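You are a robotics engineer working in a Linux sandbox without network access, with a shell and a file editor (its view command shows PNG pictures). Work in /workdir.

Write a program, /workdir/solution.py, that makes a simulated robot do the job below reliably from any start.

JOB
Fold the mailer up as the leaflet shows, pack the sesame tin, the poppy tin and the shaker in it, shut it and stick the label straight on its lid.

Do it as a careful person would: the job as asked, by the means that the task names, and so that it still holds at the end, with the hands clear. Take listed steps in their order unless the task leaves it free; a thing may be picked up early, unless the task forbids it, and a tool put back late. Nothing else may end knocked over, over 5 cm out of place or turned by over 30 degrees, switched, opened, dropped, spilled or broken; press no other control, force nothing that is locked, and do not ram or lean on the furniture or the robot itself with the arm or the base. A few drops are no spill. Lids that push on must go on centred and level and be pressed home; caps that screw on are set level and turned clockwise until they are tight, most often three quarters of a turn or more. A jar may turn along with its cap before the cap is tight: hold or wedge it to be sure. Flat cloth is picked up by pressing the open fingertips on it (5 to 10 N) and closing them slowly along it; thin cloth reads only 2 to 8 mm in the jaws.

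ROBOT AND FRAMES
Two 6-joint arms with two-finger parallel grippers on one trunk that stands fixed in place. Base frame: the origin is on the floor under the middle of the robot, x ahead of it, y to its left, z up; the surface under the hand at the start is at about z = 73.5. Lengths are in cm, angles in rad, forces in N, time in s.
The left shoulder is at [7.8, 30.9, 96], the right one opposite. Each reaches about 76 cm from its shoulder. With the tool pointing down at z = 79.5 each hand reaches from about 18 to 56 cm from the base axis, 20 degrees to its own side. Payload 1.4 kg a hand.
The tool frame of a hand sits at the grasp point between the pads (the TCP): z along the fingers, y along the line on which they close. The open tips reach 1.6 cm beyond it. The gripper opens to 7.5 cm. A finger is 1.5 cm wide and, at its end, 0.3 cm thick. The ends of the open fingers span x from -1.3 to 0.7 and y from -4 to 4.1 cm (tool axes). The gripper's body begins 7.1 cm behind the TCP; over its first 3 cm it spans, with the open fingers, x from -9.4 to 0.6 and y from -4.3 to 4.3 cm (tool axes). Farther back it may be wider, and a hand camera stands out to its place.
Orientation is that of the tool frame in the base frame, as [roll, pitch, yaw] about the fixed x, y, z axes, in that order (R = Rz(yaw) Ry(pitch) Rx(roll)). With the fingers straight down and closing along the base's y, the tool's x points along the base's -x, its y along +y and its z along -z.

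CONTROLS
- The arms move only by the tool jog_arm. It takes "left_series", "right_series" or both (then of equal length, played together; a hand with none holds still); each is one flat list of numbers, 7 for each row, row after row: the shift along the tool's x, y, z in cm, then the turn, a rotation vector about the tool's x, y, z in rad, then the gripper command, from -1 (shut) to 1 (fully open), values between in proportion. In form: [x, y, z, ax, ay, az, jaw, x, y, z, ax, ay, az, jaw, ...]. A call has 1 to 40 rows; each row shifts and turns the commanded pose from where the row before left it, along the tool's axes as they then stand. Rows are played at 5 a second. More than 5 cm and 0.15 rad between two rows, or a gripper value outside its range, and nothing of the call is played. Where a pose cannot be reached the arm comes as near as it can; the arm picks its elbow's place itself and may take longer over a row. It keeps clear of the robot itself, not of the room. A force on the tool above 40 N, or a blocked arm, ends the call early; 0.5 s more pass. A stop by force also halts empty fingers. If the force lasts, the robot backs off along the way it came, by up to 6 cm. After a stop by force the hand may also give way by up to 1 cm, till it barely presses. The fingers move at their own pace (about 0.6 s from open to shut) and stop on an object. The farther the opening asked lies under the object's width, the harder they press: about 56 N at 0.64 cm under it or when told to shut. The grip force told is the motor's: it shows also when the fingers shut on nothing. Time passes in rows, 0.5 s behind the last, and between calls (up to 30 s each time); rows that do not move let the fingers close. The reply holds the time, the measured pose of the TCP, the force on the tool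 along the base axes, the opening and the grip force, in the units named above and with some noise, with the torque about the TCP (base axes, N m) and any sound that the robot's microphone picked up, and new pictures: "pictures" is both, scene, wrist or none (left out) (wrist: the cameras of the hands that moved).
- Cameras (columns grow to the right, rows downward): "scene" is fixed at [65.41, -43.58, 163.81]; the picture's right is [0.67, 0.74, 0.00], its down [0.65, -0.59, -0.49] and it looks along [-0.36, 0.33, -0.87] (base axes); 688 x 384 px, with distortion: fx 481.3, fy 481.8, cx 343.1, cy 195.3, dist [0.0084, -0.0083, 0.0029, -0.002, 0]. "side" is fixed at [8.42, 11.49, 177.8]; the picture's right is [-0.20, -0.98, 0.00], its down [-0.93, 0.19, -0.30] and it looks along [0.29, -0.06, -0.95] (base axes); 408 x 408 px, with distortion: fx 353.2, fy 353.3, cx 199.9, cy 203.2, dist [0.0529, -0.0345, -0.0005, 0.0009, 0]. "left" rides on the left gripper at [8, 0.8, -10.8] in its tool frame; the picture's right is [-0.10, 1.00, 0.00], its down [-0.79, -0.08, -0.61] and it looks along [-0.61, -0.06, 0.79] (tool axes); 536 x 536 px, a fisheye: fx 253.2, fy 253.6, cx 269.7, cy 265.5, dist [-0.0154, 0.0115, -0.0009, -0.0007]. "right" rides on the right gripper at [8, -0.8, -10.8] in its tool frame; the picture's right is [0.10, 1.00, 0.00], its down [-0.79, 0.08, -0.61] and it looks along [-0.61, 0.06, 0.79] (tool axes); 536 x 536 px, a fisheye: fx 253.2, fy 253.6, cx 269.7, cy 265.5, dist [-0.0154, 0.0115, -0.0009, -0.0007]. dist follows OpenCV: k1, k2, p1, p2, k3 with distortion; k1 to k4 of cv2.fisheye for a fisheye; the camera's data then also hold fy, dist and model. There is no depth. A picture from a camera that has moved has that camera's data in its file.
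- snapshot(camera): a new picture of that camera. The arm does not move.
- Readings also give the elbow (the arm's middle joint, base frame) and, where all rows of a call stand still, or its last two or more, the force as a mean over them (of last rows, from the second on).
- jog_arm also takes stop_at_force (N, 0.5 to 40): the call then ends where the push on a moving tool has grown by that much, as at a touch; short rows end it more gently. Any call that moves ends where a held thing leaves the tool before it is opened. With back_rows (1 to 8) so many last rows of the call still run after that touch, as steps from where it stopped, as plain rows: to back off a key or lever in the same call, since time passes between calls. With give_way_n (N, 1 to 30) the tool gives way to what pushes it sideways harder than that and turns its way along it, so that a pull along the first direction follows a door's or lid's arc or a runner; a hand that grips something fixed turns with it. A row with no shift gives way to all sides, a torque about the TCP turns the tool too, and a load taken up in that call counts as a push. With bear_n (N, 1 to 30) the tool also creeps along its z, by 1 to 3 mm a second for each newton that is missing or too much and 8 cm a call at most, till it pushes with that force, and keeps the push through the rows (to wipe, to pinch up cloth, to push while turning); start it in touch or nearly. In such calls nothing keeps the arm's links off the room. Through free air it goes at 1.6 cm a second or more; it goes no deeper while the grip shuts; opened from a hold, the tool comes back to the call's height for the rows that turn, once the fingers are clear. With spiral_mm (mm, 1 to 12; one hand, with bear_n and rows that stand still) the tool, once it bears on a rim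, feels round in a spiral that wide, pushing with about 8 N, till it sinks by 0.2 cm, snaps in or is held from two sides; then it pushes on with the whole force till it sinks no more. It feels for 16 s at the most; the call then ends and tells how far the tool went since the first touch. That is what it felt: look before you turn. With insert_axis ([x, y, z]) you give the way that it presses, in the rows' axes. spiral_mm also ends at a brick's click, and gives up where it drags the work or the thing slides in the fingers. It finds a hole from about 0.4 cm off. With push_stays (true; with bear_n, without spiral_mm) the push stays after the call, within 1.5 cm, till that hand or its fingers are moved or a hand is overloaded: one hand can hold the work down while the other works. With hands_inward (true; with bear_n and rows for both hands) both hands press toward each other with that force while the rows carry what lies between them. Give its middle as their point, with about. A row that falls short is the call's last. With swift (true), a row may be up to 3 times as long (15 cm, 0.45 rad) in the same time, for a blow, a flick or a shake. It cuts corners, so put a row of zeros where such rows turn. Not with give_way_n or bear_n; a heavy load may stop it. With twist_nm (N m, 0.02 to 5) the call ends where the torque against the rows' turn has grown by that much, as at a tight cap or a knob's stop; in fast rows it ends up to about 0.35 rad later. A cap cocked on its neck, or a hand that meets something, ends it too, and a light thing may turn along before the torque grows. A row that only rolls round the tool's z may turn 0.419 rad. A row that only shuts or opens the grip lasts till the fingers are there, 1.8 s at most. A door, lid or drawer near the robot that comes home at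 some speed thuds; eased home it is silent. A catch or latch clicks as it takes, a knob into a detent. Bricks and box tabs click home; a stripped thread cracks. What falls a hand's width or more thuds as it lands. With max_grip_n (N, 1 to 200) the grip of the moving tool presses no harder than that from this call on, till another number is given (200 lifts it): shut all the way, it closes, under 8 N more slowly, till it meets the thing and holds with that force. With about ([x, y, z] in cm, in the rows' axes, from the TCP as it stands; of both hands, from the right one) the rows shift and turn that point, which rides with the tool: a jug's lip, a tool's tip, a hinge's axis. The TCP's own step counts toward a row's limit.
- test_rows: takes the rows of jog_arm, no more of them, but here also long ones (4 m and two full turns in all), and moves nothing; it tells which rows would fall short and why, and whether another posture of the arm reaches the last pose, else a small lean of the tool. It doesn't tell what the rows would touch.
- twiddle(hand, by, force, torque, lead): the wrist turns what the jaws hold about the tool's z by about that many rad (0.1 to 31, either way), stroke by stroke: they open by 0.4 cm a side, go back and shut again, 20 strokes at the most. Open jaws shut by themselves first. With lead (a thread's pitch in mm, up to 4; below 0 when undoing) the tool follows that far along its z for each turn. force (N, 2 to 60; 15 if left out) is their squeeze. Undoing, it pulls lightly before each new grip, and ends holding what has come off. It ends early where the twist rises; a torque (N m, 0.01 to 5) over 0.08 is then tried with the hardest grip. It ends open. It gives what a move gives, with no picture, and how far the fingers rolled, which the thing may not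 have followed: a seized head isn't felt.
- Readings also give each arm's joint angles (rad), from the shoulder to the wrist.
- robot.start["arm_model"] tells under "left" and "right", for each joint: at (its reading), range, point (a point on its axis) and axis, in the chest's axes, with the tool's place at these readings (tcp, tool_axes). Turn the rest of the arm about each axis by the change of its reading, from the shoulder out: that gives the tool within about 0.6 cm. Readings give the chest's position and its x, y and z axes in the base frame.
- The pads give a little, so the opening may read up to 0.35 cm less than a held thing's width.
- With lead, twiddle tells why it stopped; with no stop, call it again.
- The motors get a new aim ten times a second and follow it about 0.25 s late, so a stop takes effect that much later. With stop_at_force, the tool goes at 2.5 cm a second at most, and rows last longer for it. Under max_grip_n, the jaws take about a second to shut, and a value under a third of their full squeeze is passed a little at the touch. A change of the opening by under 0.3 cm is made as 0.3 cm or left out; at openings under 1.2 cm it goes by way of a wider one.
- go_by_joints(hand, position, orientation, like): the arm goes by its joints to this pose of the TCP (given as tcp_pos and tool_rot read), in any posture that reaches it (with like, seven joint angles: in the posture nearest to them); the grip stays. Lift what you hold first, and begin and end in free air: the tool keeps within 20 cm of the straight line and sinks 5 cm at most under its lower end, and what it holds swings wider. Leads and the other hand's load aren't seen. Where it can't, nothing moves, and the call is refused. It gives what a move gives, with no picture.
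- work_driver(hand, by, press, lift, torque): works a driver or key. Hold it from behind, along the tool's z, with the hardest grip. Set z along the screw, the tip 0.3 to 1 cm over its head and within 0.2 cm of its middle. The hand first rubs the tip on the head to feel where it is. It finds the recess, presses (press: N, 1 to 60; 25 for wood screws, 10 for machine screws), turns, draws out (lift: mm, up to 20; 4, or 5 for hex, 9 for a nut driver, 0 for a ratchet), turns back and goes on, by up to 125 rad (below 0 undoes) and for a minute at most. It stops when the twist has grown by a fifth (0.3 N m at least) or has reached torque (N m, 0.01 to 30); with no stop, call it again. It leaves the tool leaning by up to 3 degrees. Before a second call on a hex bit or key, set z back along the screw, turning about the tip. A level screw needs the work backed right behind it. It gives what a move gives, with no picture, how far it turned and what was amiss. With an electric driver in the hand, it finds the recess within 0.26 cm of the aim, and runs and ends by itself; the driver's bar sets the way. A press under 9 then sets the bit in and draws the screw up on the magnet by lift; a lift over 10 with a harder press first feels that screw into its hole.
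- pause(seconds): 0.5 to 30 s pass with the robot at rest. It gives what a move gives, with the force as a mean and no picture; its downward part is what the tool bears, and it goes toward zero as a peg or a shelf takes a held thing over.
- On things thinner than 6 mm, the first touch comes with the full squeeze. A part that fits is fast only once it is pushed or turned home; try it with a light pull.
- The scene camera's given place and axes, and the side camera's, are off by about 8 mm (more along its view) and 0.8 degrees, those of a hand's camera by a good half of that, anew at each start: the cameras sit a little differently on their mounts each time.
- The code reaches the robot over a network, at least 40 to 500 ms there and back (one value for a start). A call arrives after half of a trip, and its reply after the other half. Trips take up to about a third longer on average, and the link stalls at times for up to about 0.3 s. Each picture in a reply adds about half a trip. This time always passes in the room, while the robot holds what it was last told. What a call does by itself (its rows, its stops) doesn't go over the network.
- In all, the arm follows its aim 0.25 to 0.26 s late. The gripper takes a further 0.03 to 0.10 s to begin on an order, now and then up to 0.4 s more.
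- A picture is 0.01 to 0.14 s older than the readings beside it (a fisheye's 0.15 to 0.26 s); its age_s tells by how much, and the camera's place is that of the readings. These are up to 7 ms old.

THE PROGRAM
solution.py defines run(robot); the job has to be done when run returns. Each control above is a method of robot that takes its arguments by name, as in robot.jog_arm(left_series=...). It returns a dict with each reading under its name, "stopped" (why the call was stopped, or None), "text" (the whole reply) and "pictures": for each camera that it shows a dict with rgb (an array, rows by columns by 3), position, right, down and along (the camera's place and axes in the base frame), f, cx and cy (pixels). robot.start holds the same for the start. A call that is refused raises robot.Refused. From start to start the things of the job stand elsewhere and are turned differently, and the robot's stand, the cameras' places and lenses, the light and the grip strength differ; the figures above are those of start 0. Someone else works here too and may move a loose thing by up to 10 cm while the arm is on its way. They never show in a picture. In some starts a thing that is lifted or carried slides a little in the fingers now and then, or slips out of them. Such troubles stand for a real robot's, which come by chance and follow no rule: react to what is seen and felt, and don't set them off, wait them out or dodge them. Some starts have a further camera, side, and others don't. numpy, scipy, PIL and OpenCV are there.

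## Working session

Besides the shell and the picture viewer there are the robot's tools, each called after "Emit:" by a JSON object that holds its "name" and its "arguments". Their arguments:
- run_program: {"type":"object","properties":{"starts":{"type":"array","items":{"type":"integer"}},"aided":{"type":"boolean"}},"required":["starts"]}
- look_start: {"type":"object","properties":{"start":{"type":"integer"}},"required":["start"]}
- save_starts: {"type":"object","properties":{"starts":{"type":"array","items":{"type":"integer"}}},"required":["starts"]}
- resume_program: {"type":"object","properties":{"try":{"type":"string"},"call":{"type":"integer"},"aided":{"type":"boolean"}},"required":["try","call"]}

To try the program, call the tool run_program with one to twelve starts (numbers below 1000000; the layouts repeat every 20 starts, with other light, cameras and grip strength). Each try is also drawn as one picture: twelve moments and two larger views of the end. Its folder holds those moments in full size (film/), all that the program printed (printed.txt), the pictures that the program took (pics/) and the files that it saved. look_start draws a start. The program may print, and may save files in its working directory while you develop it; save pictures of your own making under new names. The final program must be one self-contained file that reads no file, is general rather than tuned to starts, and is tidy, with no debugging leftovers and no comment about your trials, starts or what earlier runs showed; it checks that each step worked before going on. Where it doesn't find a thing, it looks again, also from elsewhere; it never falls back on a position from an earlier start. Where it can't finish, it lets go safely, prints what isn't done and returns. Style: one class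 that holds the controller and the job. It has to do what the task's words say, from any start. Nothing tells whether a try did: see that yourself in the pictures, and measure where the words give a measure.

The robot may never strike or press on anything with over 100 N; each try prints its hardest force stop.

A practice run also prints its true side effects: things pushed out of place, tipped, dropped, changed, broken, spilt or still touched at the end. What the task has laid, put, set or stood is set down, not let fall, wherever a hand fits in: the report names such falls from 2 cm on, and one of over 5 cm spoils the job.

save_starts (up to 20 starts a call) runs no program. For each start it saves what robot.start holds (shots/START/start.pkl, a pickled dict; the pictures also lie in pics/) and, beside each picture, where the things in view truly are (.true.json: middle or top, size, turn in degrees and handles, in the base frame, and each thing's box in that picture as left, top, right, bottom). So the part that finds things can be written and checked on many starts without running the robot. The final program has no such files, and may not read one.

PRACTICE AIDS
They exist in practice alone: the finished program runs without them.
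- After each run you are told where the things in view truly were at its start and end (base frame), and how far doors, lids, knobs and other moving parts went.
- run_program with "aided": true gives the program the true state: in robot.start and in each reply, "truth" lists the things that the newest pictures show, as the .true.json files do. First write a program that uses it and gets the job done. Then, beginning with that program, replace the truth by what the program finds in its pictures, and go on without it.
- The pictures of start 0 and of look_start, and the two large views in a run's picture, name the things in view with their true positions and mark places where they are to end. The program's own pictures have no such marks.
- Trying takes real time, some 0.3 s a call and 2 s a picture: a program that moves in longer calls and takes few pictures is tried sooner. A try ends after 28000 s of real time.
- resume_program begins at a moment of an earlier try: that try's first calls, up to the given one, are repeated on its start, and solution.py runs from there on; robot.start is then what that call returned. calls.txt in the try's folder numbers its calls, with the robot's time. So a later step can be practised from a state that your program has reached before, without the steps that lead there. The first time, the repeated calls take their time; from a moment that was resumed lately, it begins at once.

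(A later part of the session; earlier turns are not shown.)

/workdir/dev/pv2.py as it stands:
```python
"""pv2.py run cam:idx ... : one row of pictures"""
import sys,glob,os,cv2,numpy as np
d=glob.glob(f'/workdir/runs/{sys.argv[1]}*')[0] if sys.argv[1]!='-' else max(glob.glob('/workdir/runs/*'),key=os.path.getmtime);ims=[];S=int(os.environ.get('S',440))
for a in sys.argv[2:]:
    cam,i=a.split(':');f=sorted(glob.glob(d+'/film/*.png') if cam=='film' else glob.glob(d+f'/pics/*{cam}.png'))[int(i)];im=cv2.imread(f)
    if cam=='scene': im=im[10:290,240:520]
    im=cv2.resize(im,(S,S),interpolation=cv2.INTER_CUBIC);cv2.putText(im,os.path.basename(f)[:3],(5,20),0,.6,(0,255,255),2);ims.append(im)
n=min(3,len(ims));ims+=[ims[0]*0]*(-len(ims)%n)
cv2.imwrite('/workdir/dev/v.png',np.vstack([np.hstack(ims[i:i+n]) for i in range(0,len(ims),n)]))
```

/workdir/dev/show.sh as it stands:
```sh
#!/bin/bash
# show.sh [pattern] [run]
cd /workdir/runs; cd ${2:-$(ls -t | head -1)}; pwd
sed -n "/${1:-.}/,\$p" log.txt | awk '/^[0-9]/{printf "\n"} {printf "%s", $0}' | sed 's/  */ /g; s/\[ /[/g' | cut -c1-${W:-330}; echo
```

Emit:
{"name": "resume_program", "arguments": {"try": "045_start16", "call": 50, "aided": true}}

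```text
start 16: the program ran to its end; ended at 260 s after 15 calls; force stops 0; side effects: none; picture: runs/046_start16/film.png
truly, at the start (base frame, cm): mailer middle [28.3, -1.7, 73.6], turned -89.0 degrees; sesame tin middle [66.3, 25.2, 74.7], turned -146.0 degrees; mailer inside top [28.7, -1.7, 73.8], turned -89.0 degrees; poppy tin middle [54.9, 18.0, 74.7], turned -46.0 degrees; shaker middle [45.6, 27.9, 75.2], turned 151.0 degrees; label middle [48.3, -29.9, 81.0], turned -102.0 degrees; mailer left inner wall middle [27.8, 18.5, 73.6], turned to 0.0 degrees (shut 90.0, open 0.0); mailer left wall top middle [27.9, 15.3, 73.6], turned to 0.0 degrees (shut 90.0, open 0.0); mailer left back ear middle [36.4, 11.5, 73.6], turned to 0.0 degrees (shut 90.0, open 0.0); mailer left outer wall middle [28.0, 12.1, 73.6], turned to 0.0 degrees (shut 90.0, open 0.0); mailer left lid wing middle [45.0, 10.5, 73.6], turned to 0.0 degrees (shut 90.0, open 0.0); mailer right outer wall middle [28.6, -15.4, 73.6], turned to 0.0 degrees (shut 90.0, open 0.0); mailer right front ear middle [20.2, -14.9, 73.6], turned to -0.0 degrees (shut 90.0, open 0.0); mailer front wall middle [19.8, -1.9, 73.6], turned to -0.0 degrees (shut 90.0, open 0.0); mailer right wall top middle [28.7, -18.7, 73.6], turned to 0.0 degrees (shut 90.0, open 0.0); mailer left front ear middle [19.6, 11.1, 73.6], turned to -0.0 degrees (shut 90.0, open 0.0)
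truly, at the end (base frame, cm): mailer middle [41.4, 7.4, 73.6], turned -91.0 degrees; sesame tin middle [66.3, 25.2, 74.7], turned -146.0 degrees; mailer inside top [41.8, 7.4, 73.8], turned -91.0 degrees; poppy tin middle [54.1, 37.3, 74.7], turned -22.0 degrees; shaker middle [47.3, 41.2, 75.2], turned 170.0 degrees; label middle [48.3, -29.9, 81.0], turned -102.0 degrees; mailer left lid wing middle [47.6, 19.1, 85.0], turned to 0.1 degrees (shut 90.0, open 0.0); mailer left wall top middle [41.6, 17.9, 79.5], turned to 84.3 degrees (shut 90.0, open 0.0); mailer right lid wing middle [47.0, -4.5, 85.0], turned to 0.1 degrees (shut 90.0, open 0.0); mailer right wall top middle [41.1, -3.1, 79.5], turned to 86.0 degrees (shut 90.0, open 0.0); mailer left front ear middle [38.4, 18.0, 76.5], turned to 89.5 degrees (shut 90.0, open 0.0); mailer left outer wall middle [41.6, 18.3, 76.6], turned to 89.5 degrees (shut 90.0, open 0.0); mailer left inner wall middle [41.6, 17.6, 76.7], turned to 94.9 degrees (shut 90.0, open 0.0); mailer right front ear middle [37.9, -3.0, 76.5], turned to 89.5 degrees (shut 90.0, open 0.0); mailer right outer wall middle [41.1, -3.4, 76.6], turned to 89.5 degrees (shut 90.0, open 0.0); mailer right inner wall middle [41.1, -2.7, 76.6], turned to 93.3 degrees (shut 90.0, open 0.0)
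truly, parts that move: mailer left inner wall turns from 90 (shut) to 0 (open) degrees: 0 at the start, 0 to 110 on the way, 94.9 at the end; mailer left wall top turns from 90 (shut) to 0 (open) degrees: 0 at the start, 0 to 98.9 on the way, 84.3 at the end; mailer left back ear turns from 90 (shut) to 0 (open) degrees: 0 at the start, 0 to 89.5 on the way, 89.5 at the end; mailer left outer wall turns from 90 (shut) to 0 (open) degrees: 0 at the start, 0 to 90.4 on the way, 89.5 at the end; mailer left lid wing turns from 90 (shut) to 0 (open) degrees: 0 at the start, 0 to 0.1 on the way, 0.1 at the end; mailer right outer wall turns from 90 (shut) to 0 (open) degrees: 0 at the start, 0 to 90.3 on the way, 89.5 at the end; mailer right front ear turns from 90 (shut) to 0 (open) degrees: -0 at the start, -14.1 to 172 on the way, 89.5 at the end; mailer front wall turns from 90 (shut) to 0 (open) degrees: -0 at the start, -0 to 91.3 on the way, 88.1 at the end
```

```bash
cd /workdir/dev; ./show.sh; python3 pv2.py - right:-1 left:-1 scene:-1
```

```text
/workdir/runs/046_start16

51 move t 213 r [-4.3 -18.2 11.9] e [-0.3 -0.2 -0.1] F [0 1 -2] w 3.0 FW=88 M=[41.5,7.8,73.7]0/0
52 earpinch t 217 r [5.9 -10.7 3.5] e [0.1 -0.2 0.1] F [-3 -2 1] w 0.2 L=-1 M=[41.6,7.4,73.7]0/0 RBE=90
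53 holdback t 219 r [3.3 -10.4 2.5] e [0. 0.1 0.1] F [3 0 11] w 0.2 BW=88 M=[41.7,7.5,73.8]-1/1 RBE=89
54 upright t 225 l [-0.5 10.7 9.3] e [-0.5 -0.4 0. ] F [-6 -2 2] w 6.5 LIW=5 LOW=90 LWT=6 M=[41.5,7.5,73.8]0/1
55 half t 230 l [0.4 10.8 2.4] e [0.4 -0.3 0.5] F [3 0 2] w 3.2 LFE=93 LIW=50 LWT=99 M=[41.6,7.3,73.6]-1/0
56 squeeze t 232 l [0.4 10.3 2.5] e [0.4 -0.2 0.6] F [3 -2 3] w 0.9 LFE=90 LIW=110 LWT=70 M=[41.6,7.3,73.7]-1/0
57 slide t 234 heard: click, click l [-0.5 10.3 0.4] e [-0.5 -0.2 -0.6] F [4 -1 13] w 0.9 LIW=96 LWT=84 M=[41.6,7.3,73.6]-1/0
58 open t 236 l [-0.1 10.4 3. ] e [-0.1 -0.1 0. ] F [0 0 -4] w 3.0 LIW=95 M=[41.6,7.3,73.7]-1/0
59 swap t 240 l [-0. 10.4 3. ] e [-0. -0.1 -0. ] F [0 0 3] w 0.9 r [-0. -10.5 10. ] e [-0. -0. -0.] F [-2 0 -3] w 3.0 LIW=96 LWT=85 M=[41.5,7.3,73.7]-1/0 RFE=100
60 upright t 246 r [-0.3 -10.9 9.6] e [-0.3 0.2 0.3] F [-1 -3 -2] w 6.5 LBE=90 M=[41.5,7.4,73.7]-1/0 RIW=6 ROW=86 RWT=6
61 half t 251 r [0.6 -10.4 2.7] e [0.6 0.7 0.8] F [-3 -3 4] w 3.2 M=[41.5,7.5,73.6]-1/0 RBE=90 RFE=94 RIW=49 ROW=90 RWT=99
62 squeeze t 253 r [0.7 -9.8 3. ] e [0.7 0.7 1.1] F [7 6 1] w 0.9 M=[41.5,7.6,73.7]-1/0 RFE=90 RIW=106 RWT=75
63 slide t 255 heard: click, click r [-0.3 -10.1 0.5] e [-0.3 0.4 -0.5] F [2 0 18] w 0.9 M=[41.3,7.4,73.6]-1/0 RIW=94 RWT=87
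64 open t 257 r [-0.2 -10.7 3. ] e [-0.2 -0.2 -0. ] F [-1 0 -5] w 3.0 M=[41.4,7.4,73.7]-1/0 RIW=93 RWT=86
65 free t 260 l [-3. 19.9 13. ] e [-0. -0.1 0. ] F [1 0 -2] w 3.0 r [-3.3 -20.3 12.9] e [-0.3 -0.3 -0.1] F [4 3 -1] w 3.0 LIW=95 LWT=84 M=[41.4,7.4,73.6]-1/0
```

View /workdir/dev/v.png

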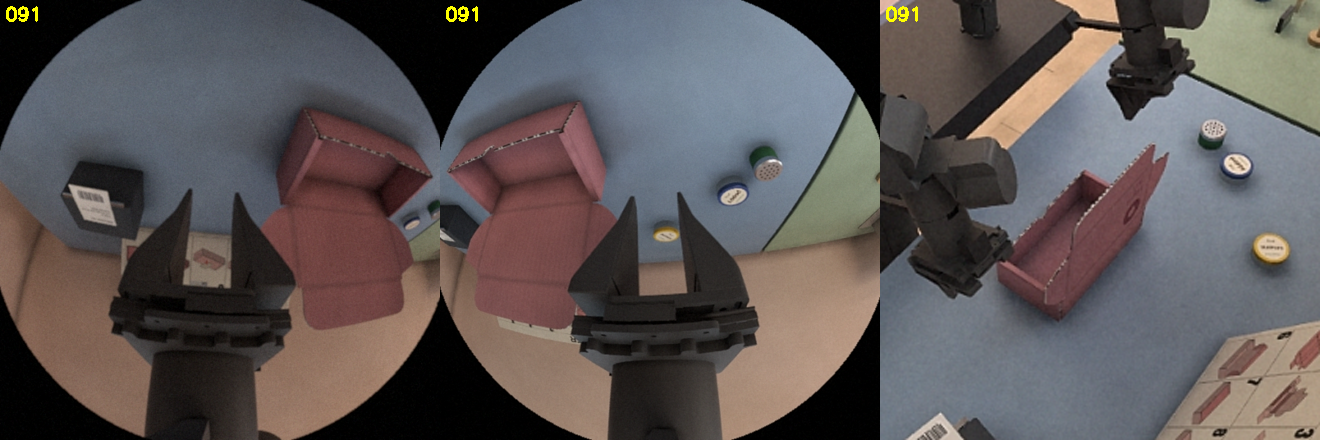

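```bash
cd /workdir/dev; ls -la; cat mk.sh show.sh
```

```text
total 8992
drwxr-xr-x 2 agent agent    4096 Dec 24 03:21 .
drwxr-xr-x 7 agent agent    4096 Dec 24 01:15 ..
-rw-r--r-- 1 agent agent    1429 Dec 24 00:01 ba.py
-rw-r--r-- 1 agent agent    1730 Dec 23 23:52 cam.py
-rw-r--r-- 1 agent agent    4171 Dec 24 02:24 dry.py
-rw-r--r-- 1 agent agent    1880 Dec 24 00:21 e1.py
-rw-r--r-- 1 agent agent    5863 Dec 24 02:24 e10.py
-rw-r--r-- 1 agent agent    5422 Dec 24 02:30 e11.py
-rw-r--r-- 1 agent agent    5945 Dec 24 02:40 e12.py
-rw-r--r-- 1 agent agent    6221 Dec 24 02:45 e13.py
-rw-r--r-- 1 agent agent    6508 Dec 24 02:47 e14.py
-rw-r--r-- 1 agent agent    5853 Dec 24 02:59 e15.py
-rw-r--r-- 1 agent agent    5778 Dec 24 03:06 e16.py
-rw-r--r-- 1 agent agent    6306 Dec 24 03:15 e17.py
-rw-r--r-- 1 agent agent    6162 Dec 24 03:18 e18.py
-rw-r--r-- 1 agent agent    6238 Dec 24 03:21 e19.py
-rw-r--r-- 1 agent agent    2007 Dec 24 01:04 e2.py
-rw-r--r-- 1 agent agent     761 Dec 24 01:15 e3.py
-rw-r--r-- 1 agent agent    1076 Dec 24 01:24 e4.py
-rw-r--r-- 1 agent agent    1288 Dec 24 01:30 e5.py
-rw-r--r-- 1 agent agent    2091 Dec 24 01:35 e6.py
-rw-r--r-- 1 agent agent    3264 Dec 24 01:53 e7.py
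-rw-r--r-- 1 agent agent    4653 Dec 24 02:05 e8.py
-rw-r--r-- 1 agent agent    5202 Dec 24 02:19 e9.py
-rw-r--r-- 1 agent agent    1376 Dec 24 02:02 f1.py
-rw-r--r-- 1 agent agent     980 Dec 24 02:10 f2.py
-rw-r--r-- 1 agent agent    4115 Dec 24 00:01 fitflat.py
-rw-r--r-- 1 agent agent 1119560 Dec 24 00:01 flat.pkl
-rw-r--r-- 1 agent agent 1107426 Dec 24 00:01 flat2.pkl
-rw-r--r-- 1 agent agent     898 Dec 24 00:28 fr.py
-rw-r--r-- 1 agent agent     952 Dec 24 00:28 fr2.py
-rw-r--r-- 1 agent agent    1181 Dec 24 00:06 gshape.py
-rw-r--r-- 1 agent agent    1441 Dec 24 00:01 kc.py
-rw-r--r-- 1 agent agent    1294 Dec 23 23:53 kin.py
-rw-r--r-- 1 agent agent    1232 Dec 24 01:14 kp.py
-rw-r--r-- 1 agent agent     427 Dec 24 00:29 lay.py
-rw-r--r-- 1 agent agent     552 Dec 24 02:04 lay2.py
-rw-r--r-- 1 agent agent    6190 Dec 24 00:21 lib0.py
-rw-r--r-- 1 agent agent    8857 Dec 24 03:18 lib1.py
-rwxr-xr-x 1 agent agent     372 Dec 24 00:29 mk.sh
-rw-r--r-- 1 agent agent    1087 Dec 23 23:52 mont.py
-rw-r--r-- 1 agent agent    1130 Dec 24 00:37 pf.py
-rw-r--r-- 1 agent agent    3508 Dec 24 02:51 prim.py
-rw-r--r-- 1 agent agent     979 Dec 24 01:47 pv.py
-rw-r--r-- 1 agent agent     741 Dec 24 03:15 pv2.py
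-rw-r--r-- 1 agent agent     888 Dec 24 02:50 rect.py
-rwxr-xr-x 1 agent agent     223 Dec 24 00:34 show.sh
-rw-r--r-- 1 agent agent     557 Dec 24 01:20 t1.py
-rw-r--r-- 1 agent agent     536 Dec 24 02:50 t2.py
-rw-r--r-- 1 agent agent     865 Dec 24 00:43 top.py
-rw-r--r-- 1 agent agent     306 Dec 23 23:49 truth.py
-rw-r--r-- 1 agent agent  821367 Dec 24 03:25 v.png
-rw-r--r-- 1 agent agent 1682933 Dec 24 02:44 v2.png
-rw-r--r-- 1 agent agent 1226832 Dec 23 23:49 v_left.png
-rw-r--r-- 1 agent agent 1114568 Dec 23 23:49 v_right.png
-rw-r--r-- 1 agent agent 1146672 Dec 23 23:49 v_scene.png
-rw-r--r-- 1 agent agent  700992 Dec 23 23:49 v_side.png
#!/bin/bash
# mk.sh exp.py [run call] : build solution.py (optionally with saved controller state) and dry-run it
cd /workdir/dev; cat lib1.py prim.py $1 > ../solution.py
[ -n "$2" ] && python3 -c "
import pickle,base64,glob
print('RESUME=',base64.b64encode(pickle.dumps(pickle.load(open(glob.glob('../runs/$2*/mem.pkl')[0],'rb'))[$3])))" >> ../solution.py
python3 dry.py
#!/bin/bash
# show.sh [pattern] [run]
cd /workdir/runs; cd ${2:-$(ls -t | head -1)}; pwd
sed -n "/${1:-.}/,\$p" log.txt | awk '/^[0-9]/{printf "\n"} {printf "%s", $0}' | sed 's/  */ /g; s/\[ /[/g' | cut -c1-${W:-330}; echo
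```

```bash
cd /workdir/dev; cat lib1.py; cat prim.py
```

```text
import numpy as np, pickle, cv2
from scipy.spatial.transform import Rotation as Rot
np.set_printoptions(precision=1,suppress=True,linewidth=220)
HANDS=('left','right'); SIGN={'left':1,'right':-1}
def rot(v): return cv2.Rodrigues(np.asarray(v,float))[0]
def rvec(R): return Rot.from_matrix(R).as_rotvec()
def pose(p=(0,0,0),R=np.eye(3)):
    T=np.eye(4);T[:3,:3]=R;T[:3,3]=p;return T
def inv(T): return pose(-T[:3,:3].T@T[:3,3],T[:3,:3].T)
def apply(T,P): return np.asarray(P,float)@T[:3,:3].T+T[:3,3]
def Rx(d): return rot([np.radians(d),0,0])
def Ry(d): return rot([0,np.radians(d),0])
def Rz(d): return rot([0,0,np.radians(d)])
DOWN=np.diag([-1.,1,-1]); T0=np.array([[0,0,1.],[0,1,0],[-1,0,0]])
LIM=np.array([[-2.583,3.019],[-1.535,2.059],[0.035,3.054],[-1.535,1.535],[0.035,3.106],[-2.059,2.059]])
def fk(h,q):
    s=SIGN[h];R1=rot([0,0,-s*q[0]]);R2=R1@rot([0,q[1],0]);R3=R2@rot([0,q[2]-np.pi/2,0]);R4=R3@rot([0,q[3],0])
    R=R4@rot([0,0,s*(q[4]-np.pi/2)])@rot([-s*q[5],0,0])@T0
    return pose(np.array([6,30*s,96])+R1@[2,0,0]+R2@[0,0,26.4]+R3@[24.5,0,6]+R4@[7.4,0,0]+R@[4.4,0,16.63],R)
def ik(h,T):
    s=SIGN[h];W=T[:3,3]-T[:3,:3]@[4.4,0,16.63]-[6,30*s,96];a=np.arctan2(W[1],W[0])
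    M=rot([0,0,-a])@T[:3,:3]@T0.T
    b=np.arctan2(-M[2,0],M[0,0]);c=np.arcsin(np.clip(M[1,0],-1,1));d=np.arctan2(-M[1,2],M[1,1])
    x=np.hypot(W[0],W[1])-2-7.4*np.cos(b);z=W[2]+7.4*np.sin(b);L=np.hypot(24.5,6);r=np.hypot(x,z)
    ce=(r*r-26.4**2-L*L)/(2*26.4*L);e=np.arccos(np.clip(ce,-1,1))
    q1=np.arctan2(x,z)-np.arctan2(L*np.sin(e),26.4+L*np.cos(e));q2=e+np.arctan2(6,24.5)
    q=np.array([-s*a,q1,q2,b-q1-q2+np.pi/2,s*c+np.pi/2,-s*d])
    return q,min(np.min(q-LIM[:,0]),np.min(LIM[:,1]-q),(26.4+L-r)/10)
def grav(h,q):
    s=SIGN[h];R2=rot([0,q[1],0]);R3=R2@rot([0,q[2]-np.pi/2,0]);R4=R3@rot([0,q[3],0]);R5=R4@rot([0,0,s*(q[4]-np.pi/2)]);R=R5@rot([-s*q[5],0,0])@T0
    P1=np.zeros(3);P2=R2@[0,0,26.4];P3=P2+R3@[24.5,0,6];W=P3+R4@[7.4,0,0]
    P=[P1,P1,P2,P3,W,W];y=np.array([0,1.,0]);A=[0*y,y,y,y,s*R4[:,2],-s*R5[:,0]]
    ms=[(1,P2/2,1.24),(2,(P2+P3)/2,0.85),(3,W+R4@[0,0,3.95],0.46),(4,W+R5@[3.5,0,0],0.35),(5,W+R@[0,0,7.6],0.6)]
    return np.array([sum(np.cross(c-P[j],[0,0,-9.81*m])@A[j]/100 for i,c,m in ms if i>=j) for j in range(6)])
def mix(A,B,t,c=np.zeros(3)):
    R=A[:3,:3]@rot(t*rvec(A[:3,:3].T@B[:3,:3]));return pose((1-t)*apply(A,c)+t*apply(B,c)-R@c,R)
TIP=np.array([0,0,1.6]);KP=np.array([80,80,80,10,10,10.])
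L,RT='left','right';OTHER={L:RT,RT:L};X,Y,Z=np.eye(3)
BAND=np.array([4,11,10,8,5,4])*1e-3;SAG=np.array([1,-3,9,-6,0,2])*1e-3
FLEX=np.array([.1,0,.03,.1,.12,.1])
def sin(a): return np.sin(np.radians(a))
def cos(a): return np.cos(np.radians(a))
def ori(head=0,pitch=0,lean=0): return Rz(head)@Rx(lean)@Ry(-pitch)@DOWN
class Stop(Exception): pass
class Dev:
    def __init__(s,robot,cal=None,frame=None):
        s.robot=robot;s.r=robot.start;s.cal=cal or {h:np.zeros(17) for h in HANDS};s.B=frame if frame is not None else np.eye(4)
        s.cmd={h:s.read(h) for h in HANDS};s.m=1;s.steps=[]
        s.now={h:dict(T=s.true(h),w=(s.r[h+'_width'] if s.r[h+'_grasp_force']<5 else 0),F=np.zeros(3),c=TIP,v=3) for h in HANDS};s.last=dict(s.now)
        s.q={h:ik(h,s.true(h))[0] for h in HANDS};s.drag={h:np.zeros(6) for h in HANDS}
        s.n=0;s.f=open('log.txt','w');s.keep=[];s.ang={};s.mem={}
    def restore(s,path,n):
        s.__dict__.update(pickle.load(open(path,'rb'))[n]);s.steps=[];s.last=dict(s.now)
    def log(s,*a): print(*a,file=s.f,flush=True)
    def read(s,h): return pose(s.r[h+'_tcp_pos'],Rot.from_euler('xyz',s.r[h+'_tool_rot']).as_matrix())
    def dq(s,h,q): x=s.cal[h];return np.radians(x[:6]+np.r_[0,x[12:17]]*grav(h,q))
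    def true(s,h): q,_=ik(h,s.read(h));e=ik(h,s.cmd[h])[0]-q-SAG;return fk(h,q+s.dq(h,q)-FLEX*(e-np.clip(e,-BAND,BAND)))
    def hand(s,h): return h if s.m>0 else OTHER[h]
    def loc(s,h,c=None): h=s.hand(h);return apply(inv(s.B)@s.true(h),s.now[h]['c'] if c is None else c)*[1,s.m,1]
    def tr(s,n): return [t for t in s.r['truth'] if t['name']==n][0]
    def reframe(s): t=s.tr('mailer');s.B=pose([*t['centre'][:2],73.5],Rz(t['yaw']+90))
    def to(s,h,p=None,R=None,w=None,F=(0,0,0),c=None,v=3,also=False):
        h=s.hand(h);M=np.diag([1.,s.m,1]);A=s.last[h];B=s.B[:3,:3]
        c=A['c'] if c is None else M@np.array(c,float);R=A['T'][:3,:3] if R is None else B@M@R@M
        p=apply(A['T'],c) if p is None else apply(s.B,M@np.array(p,float))
        s.last[h]=dict(T=pose(p-R@c,R),w=A['w'] if w is None else w,F=B@M@np.array(F,float),c=c,v=v)
        if not also: s.steps.append({})
        s.steps[-1][h]=s.last[h]
    def hold(s,n=1): s.steps+=[{}]*n
    def rows(s):
        hands=sorted({h for st in s.steps for h in st}) or [L];cur=dict(s.now);out=[]
        for st in s.steps:
            n=1
            for h,b in st.items():
                a=cur[h];n=max(n,np.linalg.norm(apply(b['T'],b['c'])-apply(a['T'],b['c']))/b['v'],np.linalg.norm(rvec(a['T'][:3,:3].T@b['T'][:3,:3]))/0.12,np.linalg.norm(b["F"]-a["F"])/(7 if b["v"]<8 else 30),abs(b['w']-a['w'])/2.5)
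            n=int(np.ceil(n-1e-6))
            for i in range(1,n+1):
                t=i/n;out.append({h:dict(st[h],T=mix(cur[h]['T'],st[h]['T'],t,st[h]['c']),w=cur[h]['w']*(1-t)+st[h]['w']*t,F=cur[h]['F']*(1-t)+st[h]['F']*t) if h in st else cur[h] for h in hands})
            cur.update(st)
        s.steps=[];return out
    def command(s,h,a):
        q,m=ik(h,a['T']);s.worst=min(s.worst,(m,h,tuple(q.round(2))));p=apply(a['T'],a['c'])
        J=np.array([(apply(fk(h,q+e*1e-4),a['c'])-p)*100 for e in np.eye(6)]) if m>0 else np.zeros((6,3))
        s.drag[h]=np.clip(s.drag[h]+(q-s.q[h])*1.5,-BAND,BAND);s.q[h]=q
        return fk(h,q-s.dq(h,q)+J@a['F']/KP*(1+FLEX)+SAG+.7*s.drag[h])
    def play(s,tag='',pics='none',**kw):
        P=s.rows()
        k=0
        while k<len(P):
            a={h+'_series':[] for h in P[0]};s.worst=(9,);big=0
            for row in P[k:k+40]:
                for h,b in row.items():
                    C=s.command(h,b);d=inv(s.cmd[h])@C;s.cmd[h]=C;s.now[h]=b;t=rvec(d[:3,:3]);big=max(big,np.linalg.norm(t)/.149,np.linalg.norm(d[:3,3])/4.99)
                    a[h+'_series']+=[round(float(x),5) for x in(*d[:3,3],*t,min(1,b['w']/3.75-1))]
            s.r=s.robot.jog_arm(**a,pictures=pics if k+40>=len(P) else 'none',**kw,**({'swift':True} if big>1 else {}));s.n+=1
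            extra=[l for l in s.r['text'].split('\n') if not l.startswith(('left_','right_','chest','time','stops so')) and 'allow' not in l]
            s.log(s.n,tag,'t',round(s.r['time']),*[e.replace('out of reach, approached as far as the arm can','SHORT')[:90] for e in extra],*(['LIMIT',*s.worst[1:2],np.array(s.worst[2])] if s.worst[0]<.03 else []))
            for h in P[0]:
                b=s.now[h];p=apply(inv(s.B)@s.true(h),b['c']);s.log('   ',h[0],p,'e',p-apply(inv(s.B)@b['T'],b['c']),'F',np.round(s.r[h+'_wrist_force']).astype(int),'w',round(s.r[h+'_width'],1))
            for h in HANDS:
                if s.r['stopped'] or h+' hand out of reach' in s.r['text']: s.cmd[h]=s.read(h);s.now[h]=dict(s.now[h],T=s.true(h),F=np.zeros(3))
            s.state(tag)
            if 'left the tool' in s.r['text']:
                import re;k=min(len(P)-1,k+int(re.search(r'stopped in row (\d+)',s.r['text'])[1])-1);P=[{**s.last,**row} for row in P];continue
            k+=40
            if s.r['stopped'] or 'out of reach' in s.r['text']:
                s.bad=getattr(s,'bad',0)+1
                if s.bad>2: raise Stop
                break
        s.last=dict(s.now);return s.r
    def snap(s,c,tag=''):
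        r=s.robot.snapshot(camera=s.hand(c) if c in HANDS else c);s.n+=1;s.r={**s.r,**r};s.log(s.n,'snap',c,tag);s.state(tag)
    def state(s,tag=''):
        short=lambda n:''.join(w[0] for w in n.split()[1:]).upper();A={}
        for t in s.r.get('truth') or []:
            if t['name']=='mailer': A['M']=f"{t['centre']}{t['yaw']+90:.0f}/{t['tilt']:.0f}".replace(' ','')
            if 'now' in t: A[short(t['name'])]=int(round(t['now']))
        s.log('      ',*[f'{k}={v}' for k,v in sorted(A.items()) if s.ang.get(k,0)!=v]);s.ang.update(A)
        s.keep.append((s.n,tag,s.r,dict(s.cmd)));s.mem[s.n]=pickle.loads(pickle.dumps({k:s.__dict__[k] for k in('cal','B','cmd','now','q','drag','n','ang')}))
    def save(s): pickle.dump(s.keep,open('keep.pkl','wb'));pickle.dump(s.mem,open('mem.pkl','wb'))
CAL16={'right':np.array([0.1,-0.28,-0.46,-0.67,0.39,0.14,0.16,0.6,-0.48,-0.1,-0.31,-0.16,0.02,0.11,0.64,0.5,0.51]),'left':np.array([-0.43,0.02,-0.83,0.43,1.91,7.91,0.03,0.33,-0.1,-0.3,-0.12,-0.11,0.01,0.22,0.23,0.97,0.31])}
def run(robot):
    d=Dev(robot,CAL16,pose([28.3,-1.7,73.5],Rz(1.35)))
    if RESUME:
        import base64;d.__dict__.update(pickle.loads(base64.b64decode(RESUME)));d.last=dict(d.now)
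    try: job(d)
    except Stop: pass
    finally: d.save()
RESUME=None
def tilted(head,tilt,toward): return Rz(toward)@Ry(-tilt)@Rz(head-toward)@DOWN
def pin(d,p,R,w=0,F=14,z=.28,h=RT,up=9):
    p=np.array([*p,z]);d.to(h,p+up*Z,R,w,c=TIP);d.to(h,p+1.2*Z);d.to(h,p,v=.6);d.to(h,F=-F*Z)
def unpin(d,h=RT,up=9):
    p=apply(inv(d.B)@d.last[d.hand(h)]['T'],TIP)*[1,d.m,1];d.to(h);d.to(h,p+up*Z,c=TIP)
def arc(d,hinge,out,r,angles,v=2,h=L,lift=.28,R=None):
    hinge=np.array([*hinge,0.]);out=np.array([*out,0.])
    for a in angles: d.to(h,hinge+r*(cos(a)*out+sin(a)*Z)+.28*Z+lift*(sin(a)*out-cos(a)*Z),R,v=v)
def W(d,p): return apply(inv(d.B),p)
def WR(d,R): return d.B[:3,:3].T@R
def stage(d,name,q,tilt=30):
    t=d.tr(name);p=np.array(t['centre']);p[2]=73.5+2.0;q=np.array([*q,p[2]]);az=lambda p:np.degrees(np.arctan2(p[1]-30,p[0]-6))
    c=[-.6,0,0];p[2]+=.1;q[2]+=.1
    d.to(L,W(d,p+9*Z),WR(d,ori(az(p),tilt)),7.5,c=c,v=4);d.to(L,W(d,p),v=2);d.hold();d.to(L,w=3);d.hold(2);d.to(L,W(d,p+7*Z));d.to(L,W(d,q+7*Z),WR(d,ori(az(q),tilt)));d.to(L,W(d,q),v=1.5);d.hold();d.to(L,w=7.5);d.hold();d.to(L,W(d,q+9*Z));d.play('stage')
def slide(d,to,u=2,v=12.5,F=4,mu=.8):
    R=tilted(-60,12,-55)
    def both(p,**k): d.to(L,p,R,0,c=TIP,**k);d.m=-1;d.to(L,p,R,0,c=TIP,also=True,**k);d.m=1
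    p=np.array([u,v,.28]);both(p+9*Z);both(p+Z);both(p,v=.6);both(p,F=-F*Z);d.play('press')
    d.B=pose([to[0],to[1],73.5],Rz(to[2]))
    for k in range(3):
        for d.m in(1,-1):
            e=(p-d.loc(L))*[1,1,0];n=np.linalg.norm(e);d.to(L,F=-F*Z+mu*F*e/max(n,.5),also=d.m<0)
        for d.m in(1,-1):
            e=(p-d.loc(L))*[1,1,0];n=np.linalg.norm(e);d.to(L,p,R,F=-F*Z+mu*F*e/max(n,.5),v=1,also=d.m<0)
        d.m=1;d.play('drag')
    both(p);both(p+9*Z);d.play('up');d.reframe()
def wingT(a,b,lam=0): return pose([5.65,0,.14],Ry(-a))@pose([5.8,0,0],Ry(-lam))@pose([0,9.73,0],Rx(b))
def both(d,p=None,R=None,w=None,**k):
    d.m=1;d.to(L,p,R,w,**k);d.m=-1;d.to(L,p,R,w,also=True,**k);d.m=1
def tilt(d,u,hinge,a,R,z=3,v=17.2,shift=0,**k):
    T=pose([hinge+shift,0,0],Ry(a))@pose([-hinge,0,0]);both(d,apply(T,[u,v,z]),T[:3,:3]@R,c=TIP,**k)
def lift(d,hinge,out,reach,R,side,F=10,w=4,hold=16,top=46,T=1.5):
    out=np.array([*out,0.]);c=[0,side*w/2,1.6];o=np.array([*hinge,0.]);p=o+reach*out
    d.to(L,p+out+7*Z,R,w,c=c)
    for k in range(3):
        d.to(L,p+out+1.5*Z);d.to(L,p+.8*out,v=.5);d.to(L,F=-3*Z);d.to(L,p,F=-3*Z-2*out,v=.4);d.to(L,F=-5*Z-F*out);d.to(RT,F=-hold*Z+.3*F*out,also=True);d.play('push')
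        q=d.loc(L);d.to(L,F=-2*Z-F*out);d.to(L,F=-F*out)
        for t in np.linspace(0,1,19)[1:]:
            a=top*(.6*t+.4*t*t);r=cos(a)*out+sin(a)*Z;d.to(L,o+reach*r,F=-F*(1-.3*t)*r+(.7+T*t)*(cos(a)*Z-sin(a)*out))
        d.play('up');e=d.loc(L)-q+reach*out;ang=np.degrees(np.arctan2(e[2],e@out));rr=np.hypot(e[2],e@out);d.log('ang',round(ang),round(rr-reach,1))
        d.to(L,o+(reach+.7)*r);d.to(RT,F=-hold*Z,also=True);d.to(L,p+1.5*out+3*Z)
        if rr>reach-1 and ang>20: return True
def flat(d,hinge,out,reach,Rf,side,w=3,tag='',F=6,pics='none'):
    out=np.array([*out,0.]);c=[0,side*w/2,1.6];o=np.array([*hinge,0.]);r=reach-1.3
    at=lambda a,z=.28:o+(r*cos(a)+.3*sin(a))*out+(z+r*sin(a)-.3*cos(a))*Z
    d.to(L,o+(reach+.8)*out+.2*Z,Rf(28),w,c=c);d.to(L,o+(reach-.6)*out+.3*Z,v=1)
    for a in(20,40,60,80,100,120,140,160): d.to(L,at(a),Rf(np.interp(a,[20,100],[28,12])),F=2*(cos(a)*Z-sin(a)*out))
    d.to(L,at(180),F=-2*Z);d.to(L,F=-F*Z);d.play('flat '+tag,pics)
    for a in(150,120,90,70): d.to(L,at(a,.6))
    d.to(L,o+3*out+9*Z);d.play('free');d.reframe()
```

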